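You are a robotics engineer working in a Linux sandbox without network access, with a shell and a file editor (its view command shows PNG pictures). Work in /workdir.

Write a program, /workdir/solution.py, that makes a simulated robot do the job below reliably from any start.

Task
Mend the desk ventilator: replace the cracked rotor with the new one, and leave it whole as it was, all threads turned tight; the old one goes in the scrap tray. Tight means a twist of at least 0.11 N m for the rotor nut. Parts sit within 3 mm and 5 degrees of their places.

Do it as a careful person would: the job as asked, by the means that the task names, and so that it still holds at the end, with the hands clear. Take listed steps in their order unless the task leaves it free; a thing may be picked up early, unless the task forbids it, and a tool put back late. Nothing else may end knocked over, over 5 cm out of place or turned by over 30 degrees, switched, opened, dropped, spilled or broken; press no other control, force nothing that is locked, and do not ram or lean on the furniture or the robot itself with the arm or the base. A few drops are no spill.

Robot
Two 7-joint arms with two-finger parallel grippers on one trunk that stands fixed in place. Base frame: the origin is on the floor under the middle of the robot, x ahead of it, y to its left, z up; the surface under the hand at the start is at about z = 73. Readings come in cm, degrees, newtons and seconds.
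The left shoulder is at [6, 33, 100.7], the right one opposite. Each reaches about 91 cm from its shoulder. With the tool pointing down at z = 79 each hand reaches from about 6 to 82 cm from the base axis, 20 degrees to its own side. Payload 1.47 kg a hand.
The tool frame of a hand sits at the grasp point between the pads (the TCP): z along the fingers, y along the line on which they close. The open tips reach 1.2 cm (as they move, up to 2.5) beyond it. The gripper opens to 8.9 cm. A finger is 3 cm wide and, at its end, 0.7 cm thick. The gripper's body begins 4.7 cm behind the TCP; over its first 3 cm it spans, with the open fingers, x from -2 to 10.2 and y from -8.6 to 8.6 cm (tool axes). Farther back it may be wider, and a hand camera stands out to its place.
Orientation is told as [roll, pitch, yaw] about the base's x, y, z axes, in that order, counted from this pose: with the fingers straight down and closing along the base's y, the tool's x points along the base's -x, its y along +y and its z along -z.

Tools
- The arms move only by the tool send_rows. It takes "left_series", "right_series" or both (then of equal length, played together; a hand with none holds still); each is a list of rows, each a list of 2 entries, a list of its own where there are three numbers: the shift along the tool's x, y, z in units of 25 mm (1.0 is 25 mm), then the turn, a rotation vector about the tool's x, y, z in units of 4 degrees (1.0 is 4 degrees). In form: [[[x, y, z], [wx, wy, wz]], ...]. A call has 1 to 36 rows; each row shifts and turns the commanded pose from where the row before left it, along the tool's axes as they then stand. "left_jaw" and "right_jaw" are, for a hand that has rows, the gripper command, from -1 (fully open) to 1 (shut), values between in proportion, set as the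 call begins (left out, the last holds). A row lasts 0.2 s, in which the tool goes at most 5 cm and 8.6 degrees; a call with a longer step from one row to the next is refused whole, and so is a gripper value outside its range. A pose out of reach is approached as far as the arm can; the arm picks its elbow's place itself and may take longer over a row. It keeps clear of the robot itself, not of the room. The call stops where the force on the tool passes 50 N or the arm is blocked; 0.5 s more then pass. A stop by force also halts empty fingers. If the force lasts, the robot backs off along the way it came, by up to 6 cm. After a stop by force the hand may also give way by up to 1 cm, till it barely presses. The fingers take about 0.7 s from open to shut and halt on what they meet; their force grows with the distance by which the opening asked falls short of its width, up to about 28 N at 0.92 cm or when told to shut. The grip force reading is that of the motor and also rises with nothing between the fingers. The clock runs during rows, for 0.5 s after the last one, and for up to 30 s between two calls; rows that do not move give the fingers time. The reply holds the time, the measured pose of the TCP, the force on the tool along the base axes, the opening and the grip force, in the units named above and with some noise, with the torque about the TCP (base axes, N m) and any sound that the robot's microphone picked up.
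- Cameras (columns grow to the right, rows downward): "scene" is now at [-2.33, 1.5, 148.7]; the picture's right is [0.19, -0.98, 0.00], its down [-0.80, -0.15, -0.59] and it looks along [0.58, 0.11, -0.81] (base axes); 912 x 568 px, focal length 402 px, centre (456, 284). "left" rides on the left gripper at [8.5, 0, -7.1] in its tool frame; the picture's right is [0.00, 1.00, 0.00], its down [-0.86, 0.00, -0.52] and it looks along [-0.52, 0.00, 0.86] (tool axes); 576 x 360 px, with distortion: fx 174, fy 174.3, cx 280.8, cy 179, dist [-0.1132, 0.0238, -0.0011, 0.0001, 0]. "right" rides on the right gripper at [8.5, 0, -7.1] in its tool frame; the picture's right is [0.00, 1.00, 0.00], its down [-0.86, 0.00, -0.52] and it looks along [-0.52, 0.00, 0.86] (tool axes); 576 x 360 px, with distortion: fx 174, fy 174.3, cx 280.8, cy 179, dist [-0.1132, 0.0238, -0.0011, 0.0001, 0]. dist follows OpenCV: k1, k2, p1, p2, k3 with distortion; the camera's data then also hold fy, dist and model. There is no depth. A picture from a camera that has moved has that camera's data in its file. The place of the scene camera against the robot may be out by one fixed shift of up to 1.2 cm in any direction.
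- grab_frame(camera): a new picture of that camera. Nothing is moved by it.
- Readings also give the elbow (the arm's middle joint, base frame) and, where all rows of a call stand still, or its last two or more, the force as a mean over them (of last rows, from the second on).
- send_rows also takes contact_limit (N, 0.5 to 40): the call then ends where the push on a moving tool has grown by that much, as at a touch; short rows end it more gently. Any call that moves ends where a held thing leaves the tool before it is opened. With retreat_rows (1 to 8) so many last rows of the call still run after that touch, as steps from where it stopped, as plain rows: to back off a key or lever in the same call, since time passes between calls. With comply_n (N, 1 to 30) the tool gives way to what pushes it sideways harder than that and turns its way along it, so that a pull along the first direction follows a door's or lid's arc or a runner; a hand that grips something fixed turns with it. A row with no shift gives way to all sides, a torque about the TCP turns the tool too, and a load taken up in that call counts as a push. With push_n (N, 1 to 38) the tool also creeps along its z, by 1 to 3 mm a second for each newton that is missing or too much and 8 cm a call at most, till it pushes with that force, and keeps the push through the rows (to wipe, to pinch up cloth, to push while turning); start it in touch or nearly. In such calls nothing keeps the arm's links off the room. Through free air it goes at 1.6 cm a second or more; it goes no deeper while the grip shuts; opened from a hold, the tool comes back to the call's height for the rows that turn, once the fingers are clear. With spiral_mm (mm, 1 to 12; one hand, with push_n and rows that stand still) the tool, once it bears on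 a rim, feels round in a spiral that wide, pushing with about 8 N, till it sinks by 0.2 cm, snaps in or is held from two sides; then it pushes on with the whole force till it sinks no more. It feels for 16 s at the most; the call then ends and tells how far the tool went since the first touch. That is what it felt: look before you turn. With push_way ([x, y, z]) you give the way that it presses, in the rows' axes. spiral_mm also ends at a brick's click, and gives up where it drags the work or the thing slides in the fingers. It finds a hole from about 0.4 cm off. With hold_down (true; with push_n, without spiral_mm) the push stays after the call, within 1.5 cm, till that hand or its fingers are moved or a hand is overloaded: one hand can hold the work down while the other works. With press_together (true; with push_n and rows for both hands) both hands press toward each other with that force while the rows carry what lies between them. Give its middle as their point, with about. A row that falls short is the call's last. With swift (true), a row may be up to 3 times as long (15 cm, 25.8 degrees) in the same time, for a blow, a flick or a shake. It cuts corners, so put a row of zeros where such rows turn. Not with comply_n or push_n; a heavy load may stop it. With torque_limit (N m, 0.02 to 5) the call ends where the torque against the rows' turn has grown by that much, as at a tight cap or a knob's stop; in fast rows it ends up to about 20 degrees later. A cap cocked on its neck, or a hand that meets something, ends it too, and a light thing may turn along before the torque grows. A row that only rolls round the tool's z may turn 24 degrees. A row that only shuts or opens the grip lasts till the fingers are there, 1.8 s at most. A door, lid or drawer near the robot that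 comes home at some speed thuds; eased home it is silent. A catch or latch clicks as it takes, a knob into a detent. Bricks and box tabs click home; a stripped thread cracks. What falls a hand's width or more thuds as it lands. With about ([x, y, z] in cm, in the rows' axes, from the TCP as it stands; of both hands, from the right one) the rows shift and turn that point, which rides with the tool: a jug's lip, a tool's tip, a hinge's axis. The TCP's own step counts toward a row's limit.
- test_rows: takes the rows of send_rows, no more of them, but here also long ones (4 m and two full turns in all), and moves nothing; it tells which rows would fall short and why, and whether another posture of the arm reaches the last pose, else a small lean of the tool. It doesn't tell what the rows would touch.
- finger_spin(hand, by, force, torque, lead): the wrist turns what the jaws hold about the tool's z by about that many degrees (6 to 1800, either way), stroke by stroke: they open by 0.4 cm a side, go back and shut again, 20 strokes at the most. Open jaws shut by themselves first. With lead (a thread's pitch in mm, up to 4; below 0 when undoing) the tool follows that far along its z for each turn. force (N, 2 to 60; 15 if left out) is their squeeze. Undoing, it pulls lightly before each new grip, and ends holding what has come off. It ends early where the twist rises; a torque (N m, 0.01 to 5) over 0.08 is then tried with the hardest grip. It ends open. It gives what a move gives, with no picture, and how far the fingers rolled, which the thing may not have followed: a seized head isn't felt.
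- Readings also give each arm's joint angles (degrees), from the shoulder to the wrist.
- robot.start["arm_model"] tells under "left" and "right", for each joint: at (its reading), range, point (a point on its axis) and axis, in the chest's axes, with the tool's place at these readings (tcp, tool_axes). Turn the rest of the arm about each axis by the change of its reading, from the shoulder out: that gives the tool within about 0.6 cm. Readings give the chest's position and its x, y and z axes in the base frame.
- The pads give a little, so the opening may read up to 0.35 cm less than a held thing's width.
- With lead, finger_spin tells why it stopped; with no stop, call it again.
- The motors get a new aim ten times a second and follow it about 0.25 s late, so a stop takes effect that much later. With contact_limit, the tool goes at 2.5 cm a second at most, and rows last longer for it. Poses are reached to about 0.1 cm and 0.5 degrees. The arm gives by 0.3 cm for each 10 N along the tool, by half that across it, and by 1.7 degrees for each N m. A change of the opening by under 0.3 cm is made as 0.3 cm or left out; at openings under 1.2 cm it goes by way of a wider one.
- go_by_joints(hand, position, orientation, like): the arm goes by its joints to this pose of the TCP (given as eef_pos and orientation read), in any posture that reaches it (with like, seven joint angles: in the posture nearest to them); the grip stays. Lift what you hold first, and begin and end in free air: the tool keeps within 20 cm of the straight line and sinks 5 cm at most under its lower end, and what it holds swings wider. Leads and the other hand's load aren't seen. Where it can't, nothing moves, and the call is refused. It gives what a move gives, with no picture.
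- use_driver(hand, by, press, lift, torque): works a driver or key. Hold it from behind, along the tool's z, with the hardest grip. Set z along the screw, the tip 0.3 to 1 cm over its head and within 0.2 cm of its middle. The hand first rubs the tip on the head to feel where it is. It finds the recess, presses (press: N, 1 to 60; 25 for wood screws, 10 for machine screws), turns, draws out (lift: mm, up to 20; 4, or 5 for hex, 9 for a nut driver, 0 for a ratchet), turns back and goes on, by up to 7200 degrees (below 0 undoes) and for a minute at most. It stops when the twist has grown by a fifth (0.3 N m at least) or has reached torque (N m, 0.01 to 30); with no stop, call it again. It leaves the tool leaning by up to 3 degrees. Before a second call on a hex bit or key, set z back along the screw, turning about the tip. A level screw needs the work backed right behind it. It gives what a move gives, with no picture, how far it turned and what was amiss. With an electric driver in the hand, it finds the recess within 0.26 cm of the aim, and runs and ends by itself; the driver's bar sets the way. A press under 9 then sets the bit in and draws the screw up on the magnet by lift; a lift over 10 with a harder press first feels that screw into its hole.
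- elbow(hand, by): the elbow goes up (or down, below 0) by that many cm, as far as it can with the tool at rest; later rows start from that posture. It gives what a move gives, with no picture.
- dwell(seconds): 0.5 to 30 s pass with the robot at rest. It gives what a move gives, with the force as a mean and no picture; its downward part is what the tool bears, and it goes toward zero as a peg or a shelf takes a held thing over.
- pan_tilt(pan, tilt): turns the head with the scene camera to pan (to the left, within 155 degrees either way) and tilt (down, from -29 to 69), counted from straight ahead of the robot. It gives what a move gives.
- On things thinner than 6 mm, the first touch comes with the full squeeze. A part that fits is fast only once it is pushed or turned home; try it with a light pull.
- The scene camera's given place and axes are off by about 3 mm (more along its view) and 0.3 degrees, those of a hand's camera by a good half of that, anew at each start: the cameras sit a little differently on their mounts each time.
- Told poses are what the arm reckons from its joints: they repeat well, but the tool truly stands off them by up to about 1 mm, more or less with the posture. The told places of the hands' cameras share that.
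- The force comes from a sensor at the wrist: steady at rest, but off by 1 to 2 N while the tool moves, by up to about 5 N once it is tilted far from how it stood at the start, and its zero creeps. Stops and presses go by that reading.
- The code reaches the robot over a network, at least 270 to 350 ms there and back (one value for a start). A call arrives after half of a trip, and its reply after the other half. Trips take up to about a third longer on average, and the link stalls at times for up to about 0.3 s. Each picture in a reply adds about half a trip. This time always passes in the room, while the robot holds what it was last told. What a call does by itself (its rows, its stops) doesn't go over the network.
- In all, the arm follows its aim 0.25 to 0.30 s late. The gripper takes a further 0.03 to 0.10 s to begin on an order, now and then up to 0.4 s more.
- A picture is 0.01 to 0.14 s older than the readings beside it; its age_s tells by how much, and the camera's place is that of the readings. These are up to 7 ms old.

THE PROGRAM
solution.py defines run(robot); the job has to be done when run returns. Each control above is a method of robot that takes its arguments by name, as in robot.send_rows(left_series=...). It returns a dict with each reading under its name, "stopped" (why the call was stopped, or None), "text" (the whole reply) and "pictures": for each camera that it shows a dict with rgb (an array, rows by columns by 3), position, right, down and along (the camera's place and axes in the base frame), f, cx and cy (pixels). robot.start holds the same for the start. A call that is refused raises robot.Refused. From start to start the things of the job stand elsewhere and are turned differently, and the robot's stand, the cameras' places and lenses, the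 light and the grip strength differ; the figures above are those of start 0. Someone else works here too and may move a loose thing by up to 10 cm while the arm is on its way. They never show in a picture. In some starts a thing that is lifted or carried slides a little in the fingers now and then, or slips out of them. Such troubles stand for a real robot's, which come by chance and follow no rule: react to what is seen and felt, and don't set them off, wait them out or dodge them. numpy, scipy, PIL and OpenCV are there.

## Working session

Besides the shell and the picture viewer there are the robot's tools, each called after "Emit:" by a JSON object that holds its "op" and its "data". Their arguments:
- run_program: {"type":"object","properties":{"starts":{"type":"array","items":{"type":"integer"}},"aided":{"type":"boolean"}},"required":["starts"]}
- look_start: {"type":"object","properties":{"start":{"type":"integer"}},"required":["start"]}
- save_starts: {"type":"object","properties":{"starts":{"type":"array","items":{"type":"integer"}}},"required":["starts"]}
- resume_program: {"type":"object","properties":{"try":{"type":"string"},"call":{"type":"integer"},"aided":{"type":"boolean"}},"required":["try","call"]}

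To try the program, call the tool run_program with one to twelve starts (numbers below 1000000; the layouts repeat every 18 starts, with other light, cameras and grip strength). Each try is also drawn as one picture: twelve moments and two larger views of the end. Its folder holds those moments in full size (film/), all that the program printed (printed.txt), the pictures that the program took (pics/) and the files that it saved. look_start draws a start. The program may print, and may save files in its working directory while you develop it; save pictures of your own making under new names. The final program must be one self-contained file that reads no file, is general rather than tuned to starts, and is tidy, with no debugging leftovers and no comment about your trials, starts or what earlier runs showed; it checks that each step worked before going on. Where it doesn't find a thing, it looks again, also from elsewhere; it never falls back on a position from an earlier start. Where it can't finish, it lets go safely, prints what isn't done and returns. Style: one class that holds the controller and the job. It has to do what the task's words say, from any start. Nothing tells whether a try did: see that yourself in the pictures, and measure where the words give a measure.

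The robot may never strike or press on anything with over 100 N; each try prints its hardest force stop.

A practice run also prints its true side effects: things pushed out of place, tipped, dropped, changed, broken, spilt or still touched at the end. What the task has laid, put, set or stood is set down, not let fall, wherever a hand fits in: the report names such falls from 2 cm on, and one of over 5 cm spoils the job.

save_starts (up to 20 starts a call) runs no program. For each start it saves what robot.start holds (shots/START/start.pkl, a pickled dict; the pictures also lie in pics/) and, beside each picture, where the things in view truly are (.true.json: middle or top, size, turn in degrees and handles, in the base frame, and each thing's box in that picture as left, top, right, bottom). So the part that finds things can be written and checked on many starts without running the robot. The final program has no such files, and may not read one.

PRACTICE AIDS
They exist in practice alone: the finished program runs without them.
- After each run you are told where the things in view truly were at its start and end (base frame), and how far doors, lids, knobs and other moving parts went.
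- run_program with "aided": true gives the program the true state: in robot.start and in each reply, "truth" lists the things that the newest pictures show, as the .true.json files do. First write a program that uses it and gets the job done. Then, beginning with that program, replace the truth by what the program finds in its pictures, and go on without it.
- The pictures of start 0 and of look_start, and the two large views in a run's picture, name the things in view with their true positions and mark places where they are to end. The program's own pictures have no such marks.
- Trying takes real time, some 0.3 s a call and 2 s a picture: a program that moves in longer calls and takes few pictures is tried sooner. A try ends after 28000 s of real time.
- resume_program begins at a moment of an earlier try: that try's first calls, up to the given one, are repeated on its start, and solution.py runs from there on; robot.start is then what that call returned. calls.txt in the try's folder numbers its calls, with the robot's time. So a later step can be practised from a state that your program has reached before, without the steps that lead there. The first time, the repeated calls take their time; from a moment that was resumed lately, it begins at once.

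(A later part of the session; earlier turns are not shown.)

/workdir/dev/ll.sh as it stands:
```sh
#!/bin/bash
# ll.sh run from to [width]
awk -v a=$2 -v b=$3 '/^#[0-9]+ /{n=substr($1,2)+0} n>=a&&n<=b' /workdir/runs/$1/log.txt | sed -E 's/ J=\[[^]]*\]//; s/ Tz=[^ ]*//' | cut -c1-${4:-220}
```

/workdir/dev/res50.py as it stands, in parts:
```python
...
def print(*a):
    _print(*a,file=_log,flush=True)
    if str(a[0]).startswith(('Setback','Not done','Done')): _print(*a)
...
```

```bash
cd /workdir; grep -h "fit_guard>insert l {'push_n'" runs/0[3-7]*/log.txt | sed -E 's/ J=\[[^]]*\]//; s/ inhand [^ ]* tilt [0-9]*//' | cut -c1-330 | tail -30; grep -l "passed its limit" runs/0[5-7]*/log.txt
```

```text
#255 899.0 fit_guard>insert l {'push_n': 5,'spiral_mm': 3} p=[63.9,8.01,91.74] o=[-0.1,1.0,-88.7] F=[2.0,0.0,1.5] Tz=-0.03 gap=4.12 ['the left tool went since the first touch: [-0.13,-0.05,-0.31]','stopped in row 5 (left hand): it sank and bears again,or is held from two sides; the commanded pose is now th']
#277 931.2 fit_guard>insert l {'push_n': 5,'spiral_mm': 3} p=[58.28,-1.26,92.78] o=[-0.7,0.1,-87.5] F=[5.5,1.9,3.4] Tz=0.06 gap=4.07 ['the left tool went since the first touch: [-0.6,0.66,-0.35]']
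#279 946.4 fit_guard>insert l {'push_n': 5,'spiral_mm': 3} p=[58.56,-0.64,92.45] o=[-1.2,-0.2,-87.6] F=[1.7,0.2,-0.3] Tz=-0.02 gap=4.07 ['the left tool went since the first touch: [-0.14,0.52,-0.22]','stopped in row 5 (left hand): it sank and bears again,or is held from two sides; the commanded pose is now th']
#335 1089.6 fit_guard>insert l {'push_n': 5,'spiral_mm': 3} p=[58.7,-2.15,92.14] o=[-0.9,0.3,-88.3] F=[-0.9,0.4,2.6] Tz=-0.04 gap=4.04 ['the left tool went since the first touch: [0.16,-0.27,-0.48]']
#337 1101.5 fit_guard>insert l {'push_n': 5,'spiral_mm': 3} p=[58.39,-2.05,92.21] o=[-0.6,-0.3,-87.2] F=[1.9,0.0,0.4] Tz=-0.01 gap=4.04 ['the left tool went since the first touch: [-0.33,0.05,0.01]','stopped in row 5 (left hand): it sank and bears again,or is held from two sides; the commanded pose is now th']
#369 1175.3 fit_guard>insert l {'push_n': 5,'spiral_mm': 3} p=[58.29,-1.91,91.9] o=[0.7,-0.3,-89.2] F=[2.2,-0.8,-0.3] Tz=0.0 gap=4.08 ['the left tool went since the first touch: [-0.1,0.1,-0.36]','stopped in row 5 (left hand): it sank and bears again,or is held from two sides; the commanded pose is now th']
#320 1023.3 fit_guard>insert l {'push_n': 5,'spiral_mm': 3} p=[59.18,-2.03,91.48] o=[-0.6,0.0,-89.3] F=[0.5,-0.3,1.0] Tz=0.0 gap=4.12 ['the left tool went since the first touch: [0.29,-0.03,-0.77]','stopped in row 5 (left hand): it sank and bears again,or is held from two sides; the commanded pose is now th']
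#343 1132.2 fit_guard>insert l {'push_n': 5,'spiral_mm': 3} p=[58.92,-1.89,91.73] o=[-0.9,-0.3,-90.3] F=[-4.0,-1.0,2.6] Tz=0.04 gap=4.1 ['the left tool went since the first touch: [0.15,0.1,-0.54]','stopped in row 5 (left hand): it sank and bears again,or is held from two sides; the commanded pose is now th']
#505 1431.1 fit_guard>insert l {'push_n': 5,'spiral_mm': 3} p=[56.52,-3.09,92.39] o=[-0.1,0.3,-89.8] F=[0.0,0.8,0.9] Tz=0.02 gap=4.11 ['the left tool went since the first touch: [0.04,0.25,-0.58]','stopped in row 5 (left hand): it sank and bears again,or is held from two sides; the commanded pose is now th']
#507 1452.4 fit_guard>insert l {'push_n': 5,'spiral_mm': 3} p=[56.76,-3.08,92.36] o=[-0.1,0.2,-89.8] F=[0.1,0.9,4.9] Tz=0.13 gap=4.11 ['the left tool went since the first touch: [0.22,0.01,-0.01]']
#452 1350.4 fit_guard>insert l {'push_n': 5,'spiral_mm': 3} p=[58.58,-2.09,92.18] o=[1.4,0.3,-90.9] F=[1.5,1.2,-0.6] Tz=0.02 gap=4.07 E=22 ['the left tool went since the first touch: [-0.33,-0.17,0.12]','stopped in row 5 (left hand): the force on the tool passed its limit at 50 N (the readings are from after the ']
#365 1178.7 fit_guard>insert l {'push_n': 5,'spiral_mm': 3} p=[58.06,-1.67,92.24] o=[0.1,-0.5,-89.3] F=[0.4,0.9,0.5] Tz=0.0 gap=4.04 E=23 ['the left tool went since the first touch: [-0.03,-0.11,-0.51]','stopped in row 5 (left hand): it sank and bears again,or is held from two sides; the commanded pose is now th']
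#367 1200.1 fit_guard>insert l {'push_n': 5,'spiral_mm': 3} p=[57.81,-1.79,92.15] o=[0.4,-0.8,-89.5] F=[1.1,-0.3,4.7] Tz=-0.07 gap=4.04 E=23 ['the left tool went since the first touch: [-0.3,-0.1,-0.09]']
#398 1272.2 fit_guard>insert l {'push_n': 5,'spiral_mm': 3} p=[58.24,-1.67,91.6] o=[0.2,0.2,-88.8] F=[1.5,1.9,0.9] Tz=-0.08 gap=4.16 E=22 ['the left tool went since the first touch: [0.38,0.16,-0.65]','stopped in row 5 (left hand): it sank and bears again,or is held from two sides; the commanded pose is now th']
#564 1562.1 fit_guard>insert l {'push_n': 5,'spiral_mm': 3} p=[59.05,-1.41,91.67] o=[-0.5,-0.4,-89.8] F=[1.4,-0.7,-0.1] Tz=0.12 gap=4.1 E=23 ['the left tool went since the first touch: [0.0,-0.07,-0.63]','stopped in row 5 (left hand): it sank and bears again,or is held from two sides; the commanded pose is now th']
#252 913.8 fit_guard>insert l {'push_n': 5,'spiral_mm': 3} p=[58.51,-2.24,91.7] o=[-1.2,0.4,-86.7] F=[-4.4,1.3,5.7] Tz=0.16 gap=4.12 E=22 ['the left tool went since the first touch: [0.18,-0.28,-0.38]']
#254 935.2 fit_guard>insert l {'push_n': 5,'spiral_mm': 3} p=[58.6,-2.34,91.82] o=[-2.3,0.1,-88.2] F=[-4.1,0.1,4.3] Tz=0.17 gap=4.12 E=22 ['the left tool went since the first touch: [0.19,-0.13,-0.17]']
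#278 940.4 fit_guard>insert l {'push_n': 5,'spiral_mm': 3} p=[58.58,3.07,91.69] o=[0.3,-0.6,-89.0] F=[1.0,-2.6,0.6] Tz=-0.02 gap=4.12 E=25 ['the left tool went since the first touch: [-0.15,0.13,-0.2]','stopped in row 5 (left hand): it sank and bears again,or is held from two sides; the commanded pose is now th']
#263 950.8 fit_guard>insert l {'push_n': 5,'spiral_mm': 3} p=[58.49,-2.16,91.55] o=[0.4,0.0,-88.6] F=[1.7,-0.8,0.7] Tz=-0.02 gap=4.11 E=22 ['the left tool went since the first touch: [-0.14,0.07,-0.34]','stopped in row 5 (left hand): it sank and bears again,or is held from two sides; the commanded pose is now th']
#373 1157.8 fit_guard>insert l {'push_n': 5,'spiral_mm': 3} p=[58.73,-1.85,91.66] o=[0.4,-0.6,-89.0] F=[3.0,-0.8,0.9] Tz=-0.01 gap=4.12 E=22 ['the left tool went since the first touch: [-0.12,0.1,-0.24]','stopped in row 5 (left hand): it sank and bears again,or is held from two sides; the commanded pose is now th']
#447 1352.7 fit_guard>insert l {'push_n': 5,'spiral_mm': 3} p=[58.46,-1.36,92.11] o=[0.9,-0.6,-89.7] F=[3.5,-1.9,0.9] Tz=0.07 gap=4.07 E=23 ['the left tool went since the first touch: [-0.23,-0.01,0.18]','stopped in row 5 (left hand): it sank and bears again,or is held from two sides; the commanded pose is now th']
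#449 1365.5 fit_guard>insert l {'push_n': 5,'spiral_mm': 3} p=[58.27,-1.41,92.04] o=[0.8,-1.3,-87.8] F=[2.2,-1.9,0.7] Tz=0.04 gap=4.07 E=23 ['the left tool went since the first touch: [-0.27,0.01,0.1]','stopped in row 5 (left hand): it sank and bears again,or is held from two sides; the commanded pose is now th']
#404 1229.0 fit_guard>insert l {'push_n': 5,'spiral_mm': 3} p=[58.79,-1.84,91.7] o=[0.5,-0.3,-89.1] F=[-0.2,0.4,0.9] Tz=-0.01 gap=4.12 E=22 ['the left tool went since the first touch: [-0.04,-0.02,-0.83]','stopped in row 5 (left hand): it sank and bears again,or is held from two sides; the commanded pose is now th']
#597 1664.1 fit_guard>insert l {'push_n': 5,'spiral_mm': 3} p=[58.55,-1.95,91.74] o=[0.7,0.0,-89.8] F=[3.6,-2.1,1.3] Tz=-0.01 gap=4.11 E=22 ['the left tool went since the first touch: [-0.33,0.01,-0.19]','stopped in row 5 (left hand): it sank and bears again,or is held from two sides; the commanded pose is now th']
#396 1227.5 fit_guard>insert l {'push_n': 5,'spiral_mm': 3} p=[59.21,-1.91,91.66] o=[2.6,0.4,-89.9] F=[1.4,0.5,-1.0] Tz=-0.01 gap=4.16 E=22 ['the left tool went since the first touch: [0.11,0.01,-0.34]','stopped in row 5 (left hand): the force on the tool passed its limit at 50 N (the readings are from after the ']
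#636 1714.8 fit_guard>insert l {'push_n': 5,'spiral_mm': 3} p=[58.61,-1.86,91.62] o=[0.4,1.1,-90.2] F=[2.4,1.2,0.6] Tz=-0.06 gap=4.12 E=22 ['the left tool went since the first touch: [-0.33,-0.06,-0.27]','stopped in row 5 (left hand): it sank and bears again,or is held from two sides; the commanded pose is now th']
#491 1355.8 fit_guard>insert l {'push_n': 5,'spiral_mm': 3} p=[55.16,-3.44,92.23] o=[-0.3,0.7,-90.1] F=[-0.1,-0.4,0.4] Tz=0.0 gap=4.11 E=24 ['the left tool went since the first touch: [0.0,0.4,-0.6]','stopped in row 5 (left hand): it sank and bears again,or is held from two sides; the commanded pose is now th']
#493 1377.0 fit_guard>insert l {'push_n': 5,'spiral_mm': 3} p=[55.08,-3.24,92.2] o=[-0.1,0.6,-89.2] F=[-0.6,0.3,5.1] Tz=0.11 gap=4.11 E=24 ['the left tool went since the first touch: [-0.1,0.21,-0.02]']
#305 1076.5 fit_guard>insert l {'push_n': 5,'spiral_mm': 3} p=[63.78,3.06,91.65] o=[0.3,0.3,-87.9] F=[2.2,-0.5,0.6] Tz=0.0 gap=4.13 E=23 ['the left tool went since the first touch: [-0.1,0.04,-0.26]','stopped in row 5 (left hand): it sank and bears again,or is held from two sides; the commanded pose is now th']
#389 1214.8 fit_guard>insert l {'push_n': 5,'spiral_mm': 3} p=[58.73,-1.85,91.59] o=[-0.3,1.2,-90.1] F=[-0.6,-1.3,0.8] Tz=-0.03 gap=4.11 E=22 ['the left tool went since the first touch: [-0.04,0.13,-0.34]','stopped in row 5 (left hand): it sank and bears again,or is held from two sides; the commanded pose is now th']
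runs/055_start511/log.txt
runs/074_start0/log.txt
```

```bash
cd /workdir; grep -h "unscrew_nut>spin" runs/0[4-7]*/log.txt | grep "come off" | sed -E 's/.* p=(\[[^]]*\]) o=(\[[^]]*\]).* J=(\[[^]]*\])( E=[-0-9]*)?.*/\1 \2 \3\4/' > /tmp/sp.txt; wc -l /tmp/sp.txt; python3 - <<'E'
import re,numpy as np
R=[]
for l in open('/tmp/sp.txt'):
    v=[float(x) for x in re.findall(r'-?\d+\.?\d*',l)]
    R.append(v[:13])
R=np.array(R); print(R.min(0)); print(R.max(0)); print(np.percentile(R,[5,50,95],axis=0).round(1))
print(np.histogram(R[:,12],bins=range(-180,181,20)))
ts=np.degrees(np.arctan2(33-R[:,1],6-R[:,0]))%360
est=ts+R[:,12]; d=(R[:,5]-est+180)%360-180; print(d.min(),d.max())
E
dev/ll.sh 074_start0 176 196 250; sed -n '/^#180 /,/^#192 /p' runs/074_start0/log.txt | grep -o "J=[^ ]* E=[-0-9]*"
```

```text
64 /tmp/sp.txt
[ 58.72  -2.12  88.75  -1.1   -0.8  -50.6   37.    31.   -20.    58.
   8.    61.   155.  ]
[ 64.03   8.04  90.03   1.1    0.6  -38.3   46.    50.   -12.    89.
  15.    74.   164.  ]
[[ 58.8  -2.1  88.8  -0.8  -0.6 -50.3  38.   32.  -20.   63.4   9.   62.2
  156. ]
 [ 59.   -1.9  89.1   0.   -0.2 -49.2  45.   37.  -17.   79.   11.   65.
  158. ]
 [ 64.    7.2  89.5   1.1   0.4 -38.6  46.   46.2 -14.3  87.8  15.   71.7
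  163.7]]
(array([ 0,  0,  0,  0,  0,  0,  0,  0,  0,  0,  0,  0,  0,  0,  0,  0, 51,
       13]), array([-180, -160, -140, -120, -100,  -80,  -60,  -40,  -20,    0,   20,
         40,   60,   80,  100,  120,  140,  160,  180]))
4.216276969017258 7.788732292246948
#176 414.4 unscrew_nut>grip l  p=[58.95,-1.92,87.91] o=[0.0,0.1,-90.0] F=[0.1,-0.2,0.4] gap=4.92 E=22 
#177 415.9 unscrew_nut>grip>jaw l  p=[58.96,-1.92,87.94] o=[0.0,0.1,-90.1] F=[0.5,-0.3,0.3] gap=2.99 E=22 
#178 486.7 unscrew_nut>spin l {'by': -1800} p=[58.95,-1.86,88.16] o=[0.0,-0.6,-50.2] F=[0.1,0.0,0.5] gap=4.49 E=19 ['fingers rolled: -761.0','strokes: 6']
#179 550.0 unscrew_nut>spin l {'by': -1800} p=[58.91,-1.89,88.38] o=[1.0,-0.4,-50.4] F=[-0.1,0.1,0.4] gap=4.53 E=19 ['fingers rolled: -720.0','strokes: 5']
#180 612.1 unscrew_nut>spin l {'by': -1800} p=[59.01,-1.93,89.07] o=[1.1,-0.5,-49.7] F=[-0.1,0.1,0.1] gap=2.99 E=18 ['fingers rolled: -720.0','strokes: 5','stopped: it has come off its thread and is still held']
#181 614.1 unscrew_nut>take>shift l  p=[58.98,-1.89,90.08] o=[1.1,-0.5,-49.7] F=[0.0,0.0,0.1] gap=2.99 E=19 
#182 615.7 unscrew_nut>take>rise>shift l  p=[58.95,-1.96,95.02] o=[1.1,-0.5,-49.6] F=[-0.1,0.0,0.2] gap=2.99 E=19 inhand [0.09,-0.04,1.92] tilt 1 
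#183 PIC 29 scene unscrew_nut>put_aside>park>free_place>scene
      CHANGED rotor nut [58.9, -2.0, 86.0] -90.0 -> [58.9, -1.9, 93.1] -48.0 1
#184 618.5 unscrew_nut>put_aside>park>travel>rest>swing l  p=[44.0,21.99,104.01] o=[0.2,0.0,-89.9] F=[0.1,-0.2,0.2] gap=2.99 E=34 inhand [0.01,-0.01,1.91] tilt 1 
#185 620.0 unscrew_nut>put_aside>park>travel l  p=[42.49,20.92,97.03] o=[0.1,0.0,-90.3] F=[0.1,-0.1,-0.2] gap=2.99 E=34 inhand [0.08,-0.09,1.83] tilt 1 
#186 622.3 unscrew_nut>put_aside>park>set_down l  p=[42.39,21.06,83.87] o=[0.0,0.0,-90.3] F=[0.0,-0.1,0.3] gap=2.99 E=32 inhand [0.04,-0.09,1.87] tilt 1 
#187 625.6 unscrew_nut>put_aside>park>set_down l  p=[42.51,21.06,77.8] o=[0.0,0.0,-90.3] F=[0.0,-0.1,0.4] gap=2.99 E=31 inhand [0.04,-0.11,1.8] tilt 1 
#188 628.9 unscrew_nut>put_aside>park>set_down>touch l  p=[42.54,21.06,75.88] o=[0.0,0.0,-90.3] F=[0.0,0.0,0.3] gap=2.99 E=30 inhand [0.04,-0.04,1.88] tilt 0 ['TOUCH']
#189 630.3 unscrew_nut>put_aside>park>set_down>release>jaw l  p=[42.53,21.06,75.88] o=[0.0,0.0,-90.3] F=[0.2,0.1,0.3] gap=4.6 E=30 
#190 631.8 unscrew_nut>put_aside>park>set_down>release>back_off l  p=[42.49,21.05,78.85] o=[0.0,0.0,-90.3] F=[-0.1,0.0,0.1] gap=4.6 E=31 
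#191 634.7 scrap_old_rotor>survey>measure>travel>rise>shift l  p=[42.58,21.03,95.06] o=[0.1,0.0,-90.3] F=[0.1,-0.1,0.2] gap=4.6 E=33 
#192 638.0 scrap_old_rotor>survey>measure>travel l  p=[59.1,-1.79,94.89] o=[-0.3,0.1,-89.7] F=[-0.2,0.0,0.3] gap=4.6 E=23 
#193 639.4 scrap_old_rotor>survey>measure>jaw l  p=[59.08,-1.78,94.89] o=[-0.2,0.1,-89.7] F=[0.0,-0.1,0.5] gap=6.0 E=23 
#194 640.7 scrap_old_rotor>survey>measure>approach l  p=[58.89,-1.92,94.45] o=[-0.3,0.1,-90.2] F=[0.3,-0.1,0.4] gap=6.0 E=23 
#195 PIC 30 left scrap_old_rotor>survey>measure
      CHANGED rotor nut [58.9, -1.9, 93.1] -48.0 -> [42.5, 21.1, 74.0] -88.0 0
#196 PIC 31 scene scrap_old_rotor>find_tray>look_around>scene
J=[46,37,-18,80,10,64,158] E=18
J=[46,36,-18,79,10,66,158] E=19
J=[46,34,-18,74,10,73,159] E=19
J=[16,-16,1,122,0,74,106] E=34
J=[16,-16,2,133,1,63,108] E=34
J=[15,-4,3,145,0,39,108] E=32
J=[15,6,3,147,-1,28,108] E=31
J=[15,9,3,147,-1,24,109] E=30
J=[15,9,3,147,-1,24,109] E=30
J=[15,4,3,147,0,29,108] E=31
J=[15,-15,3,136,1,60,107] E=33
J=[27,35,10,72,-6,74,127] E=23
```

```bash
cd /workdir; cat runs/074_start10/printed.txt | cut -c1-200; cat runs/074_start5/printed.txt | cut -c1-200;  cat runs/074_start3/printed.txt | cut -c1-200; cat runs/074_start11/printed.txt | cut -c1-200; cat dev/fumble.py dev/only.py
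```

```text
Setback-drop right clip call 89 from r=13.3 b=258 z=22.0 -> r=22.7 b=215 z=1.0 tilt 0
Setback in 'take the right clip off': the right clip is not in the fingers
Setback-test take the right clip off OK 
Setback-drop nut call 156 from r=28.3 b=122 z=31.0 -> r=28.3 b=122 z=3.8 tilt 0
Setback in 'unscrew the nut': the nut is not in the fingers
Setback in 'unscrew the nut': the fingers met something beside the new rotor
Setback in 'unscrew the nut': the fingers met something beside the nut
Setback in 'unscrew the nut': the nut is nowhere to be seen
Setback in 'unscrew the nut': the nut is nowhere to be seen
Setback in 'unscrew the nut': the nut is nowhere to be seen
Setback in 'unscrew the nut': the nut is nowhere to be seen
Setback in 'unscrew the nut': the nut is nowhere to be seen
Setback-test unscrew the nut FAILED 
Not done: unscrew the nut; put the old rotor in the scrap tray; fit the new rotor; screw the nut on tight; fit the guard; fit the left clip; fit the right clip
Setback-drop right clip call 92 from r=22.4 b=240 z=22.1 -> r=22.5 b=237 z=1.0 tilt 0
Setback in 'take the right clip off': the right clip is not in the fingers
Setback-test take the right clip off OK 
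Setback-drop nut call 160 from r=28.2 b=122 z=31.0 -> r=41.1 b=169 z=-66.9 tilt 90
Setback in 'unscrew the nut': the nut is not in the fingers
Setback in 'unscrew the nut': the nut is nowhere to be seen
Setback in 'unscrew the nut': the nut is nowhere to be seen
Setback in 'unscrew the nut': the nut is nowhere to be seen
Setback in 'unscrew the nut': the nut is nowhere to be seen
Setback in 'unscrew the nut': the nut is nowhere to be seen
Setback in 'unscrew the nut': the nut is nowhere to be seen
Setback in 'unscrew the nut': the nut is nowhere to be seen
Setback-test unscrew the nut FAILED 
Not done: unscrew the nut; put the old rotor in the scrap tray; fit the new rotor; screw the nut on tight; fit the guard; fit the left clip; fit the right clip
Setback in 'take the left clip off': the left clip is not in the fingers
Setback in 'take the left clip off': the left clip is not in the fingers
Setback-drop guard call 314 from r=21.0 b=206 z=22.1 -> r=21.1 b=206 z=2.4 tilt 0
Setback in 'take the guard off': the guard is not in the fingers
Setback-test take the guard off OK 
Setback-drop nut call 447 from r=0.1 b=213 z=21.1 -> r=7.0 b=237 z=10.8 tilt 169
Setback in 'screw the nut on tight': the nut is not in the fingers
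Setback in 'screw the nut on tight': the nut is not on the shaft
Setback-test screw the nut on tight OK 
Setback-drop left clip call 954 from r=10.8 b=119 z=22.0 -> r=25.9 b=120 z=1.0 tilt 180
Setback in 'fit the left clip': the left clip is not in the fingers
Setback-test fit the left clip OK 
Done.
Setback-drop new rotor call 194 from r=0.0 b=13 z=18.7 -> r=0.1 b=243 z=10.6 tilt 0
Setback in 'fit the new rotor': the new rotor is not in the fingers
Setback-test fit the new rotor OK 
Setback-drop nut call 282 from r=8.6 b=146 z=22.0 -> r=5.0 b=146 z=9.6 tilt 180
Setback in 'screw the nut on tight': the nut is not in the fingers
Setback in 'screw the nut on tight': the nut is not in the fingers
Setback-test screw the nut on tight OK 
Setback-drop left clip call 662 from r=14.4 b=148 z=22.0 -> r=16.1 b=150 z=1.0 tilt 180
Setback in 'fit the left clip': the left clip is not in the fingers
Setback in 'fit the left clip': the left clip is not in the fingers
Setback in 'fit the left clip': the left clip is not in the fingers
Setback in 'fit the left clip': the left clip is not in the fingers
Setback-test fit the left clip OK 
Done.

class Fumble(Logged):
    """Practice only: opens the jaws somewhere along chosen carries."""
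    STEPS={'take the left clip off':('left clip',1),'take the right clip off':('right clip',1),'take the guard off':('guard',1),'unscrew the nut':('nut',1),
           'put the old rotor in the scrap tray':('old rotor',1),'fit the new rotor':('new rotor',-1),'screw the nut on tight':('nut',-1),'fit the guard':('guard',-1),
           'fit the left clip':('left clip',-1),'fit the right clip':('right clip',-1)}
    armed=None
    def run(s):
        s.rng=np.random.default_rng(int(abs(sum(s.state['left_joint angles'])*10))+SEED)
        names=list(s.STEPS); s.chosen={names[i] for i in s.rng.choice(10,COUNT,replace=False,p=np.array(WEIGHTS)/sum(WEIGHTS))}
        super().run()
    def attempt(s,name,step):
        s.armed=None
        if name in s.chosen: s.armed=(*s.STEPS[name], s.rng.uniform(2,7) if s.rng.random()<0.45 else s.rng.uniform(7,22))
        ok=super().attempt(name,step)
        if name in s.chosen: print('Setback-test',name,'OK' if ok else 'FAILED','(no drop)' if s.armed else '')
        s.armed=None
        return ok
    def move(s,hand,point,axes=None,step=2.5,**o):
        part=s.held[hand]
        if part and s.armed and part.name==s.armed[0]:
            seat=np.append(s.peg(hand) if 'clip' in part.name else s.centre, part.seat+part.grip)
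            start=s.pose(hand)[0]
            for f in np.linspace(0,1,60):
                p=start+f*(np.array(point)-start)
                if (np.linalg.norm(p-seat)-s.armed[2])*s.armed[1]>=0:
                    s.armed=None
                    super().move(hand,p,axes if f>0.5 else None,step,**o)
                    s.held[hand]=None
                    s.send(hand,[STILL],**{hand+'_jaw':1-(part.width+2.5)/4.44})
                    s.send(hand,[STILL]*6)
                    r=s.pose(hand)[0]-np.append(s.centre,TABLE)
                    s.picture(hand)
                    c,t=s.true_xy(NAMES[part.name],np.array(s.pose(hand)[0]))
                    print('Setback-drop',part.name,'call',s.ncall,'from r=%.1f b=%.0f z=%.1f'%(np.hypot(*r[:2]),s.bearing_of(r)%360,r[2]),
                          '-> r=%.1f b=%.0f z=%.1f tilt %s'%(np.linalg.norm(c[:2]-s.centre),s.bearing_of(c[:2]-s.centre)%360,c[2]-TABLE,t.get('tilt')))
                    s.places[part.name]=s.pose(hand)[0][:2]; s.slipped.add(part.name)
                    raise RuntimeError(f'the {part.name} is not in the fingers')
        super().move(hand,point,axes,step,**o)
Main=Fumble

_attempt=Main.attempt
def _only(s,name,step):
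    return _attempt(s,name,step) if name in ONLY else True
Main.attempt=_only
_note=Logged.note
def _cans(s,r):
    _note(s,r)
    for t in r.get('truth') or []:
        if ' can' in t['name']:
            old=s.known.setdefault('cans',[]); c=np.array(t['centre'])
            d=min([np.linalg.norm(o-c) for o in old],default=99)
            if d>0.25:
                old.append(c)
                if d<6: print('Setback-can moved',c.tolist(),round(d,1),'call',s.ncall)
Logged.note=_cans
```

```bash
cd /workdir; awk 'length>118' solution.py; python3 -m pyflakes solution.py 2>&1 | head; cmp solution.py dev/main_v9.py && echo same; for d in runs/0[3-6]*_start{1[89],[2-7][0-9]}; do [ -f $d/printed.txt ] && { n=$(grep -c Setback $d/printed.txt); [ $n -gt 0 ] && echo "$(basename $d) $n $(grep Setback $d/printed.txt | head -1 | cut -c1-90) | $(tail -1 $d/printed.txt | cut -c1-40)"; }; done
```

```text
python3.13: No module named pyflakes
same
033_start18 5 Setback in 'take the guard off': the guard is not in the fingers | Not done: take the guard off; unscrew th
036_start18 1 Setback in 'take the guard off': the guard is not in the fingers | Done.
033_start20 1 Setback in 'fit the guard': the guard is not in the fingers | Done.
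033_start22 1 Setback in 'fit the new rotor': the new rotor is not in the fingers | Done.
033_start24 5 Setback in 'take the guard off': the guard is not in the fingers | Not done: take the guard off; unscrew th
033_start26 2 Setback in 'fit the guard': the guard is not in the fingers | Done.
033_start34 2 Setback in 'fit the right clip': the right clip is not in the fingers | Done.
053_start28 1 Setback in 'unscrew the nut': the nut is not in the fingers | Done.
053_start29 7 Setback in 'fit the guard': the guard does not go onto its seat | Done.
053_start30 2 Setback in 'unscrew the nut': the nut is not in the fingers | Done.
053_start31 1 Setback in 'screw the nut on tight': the nut is not in the fingers | Done.
053_start37 1 Setback in 'take the right clip off': the right clip is not in the fingers | Done.
053_start38 1 Setback in 'fit the new rotor': the new rotor is not in the fingers | Done.
053_start41 8 Setback in 'put the old rotor in the scrap tray': the old rotor is nowhere to be seen | Not done: put the old rotor in the scrap
055_start43 1 Setback in 'fit the new rotor': the new rotor is not in the fingers | Done.
055_start44 8 Setback in 'take the left clip off': the left clip is not in the fingers | Not done: take the left clip off; take t
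055_start46 1 Setback in 'fit the right clip': the right clip is not in the fingers | Done.
062_start50 8 Setback in 'screw the nut on tight': the nut is not in the fingers | Not done: screw the nut on tight; fit th
062_start51 1 Setback in 'fit the right clip': the right clip is not in the fingers | Done.
062_start58 1 Setback in 'fit the new rotor': the new rotor is not in the fingers | Done.
064_start50 1 Setback in 'screw the nut on tight': the nut is not in the fingers | Done.
066_start50 10 Setback-test placing [46.  46.5] 90 -25 | Done.
068_start66 2 Setback in 'fit the guard': the guard is not in the fingers | Done.
068_start68 3 Setback in 'take the right clip off': the right clip is not in the fingers | Done.
068_start73 2 Setback in 'fit the left clip': the left clip is not in the fingers | Done.
```

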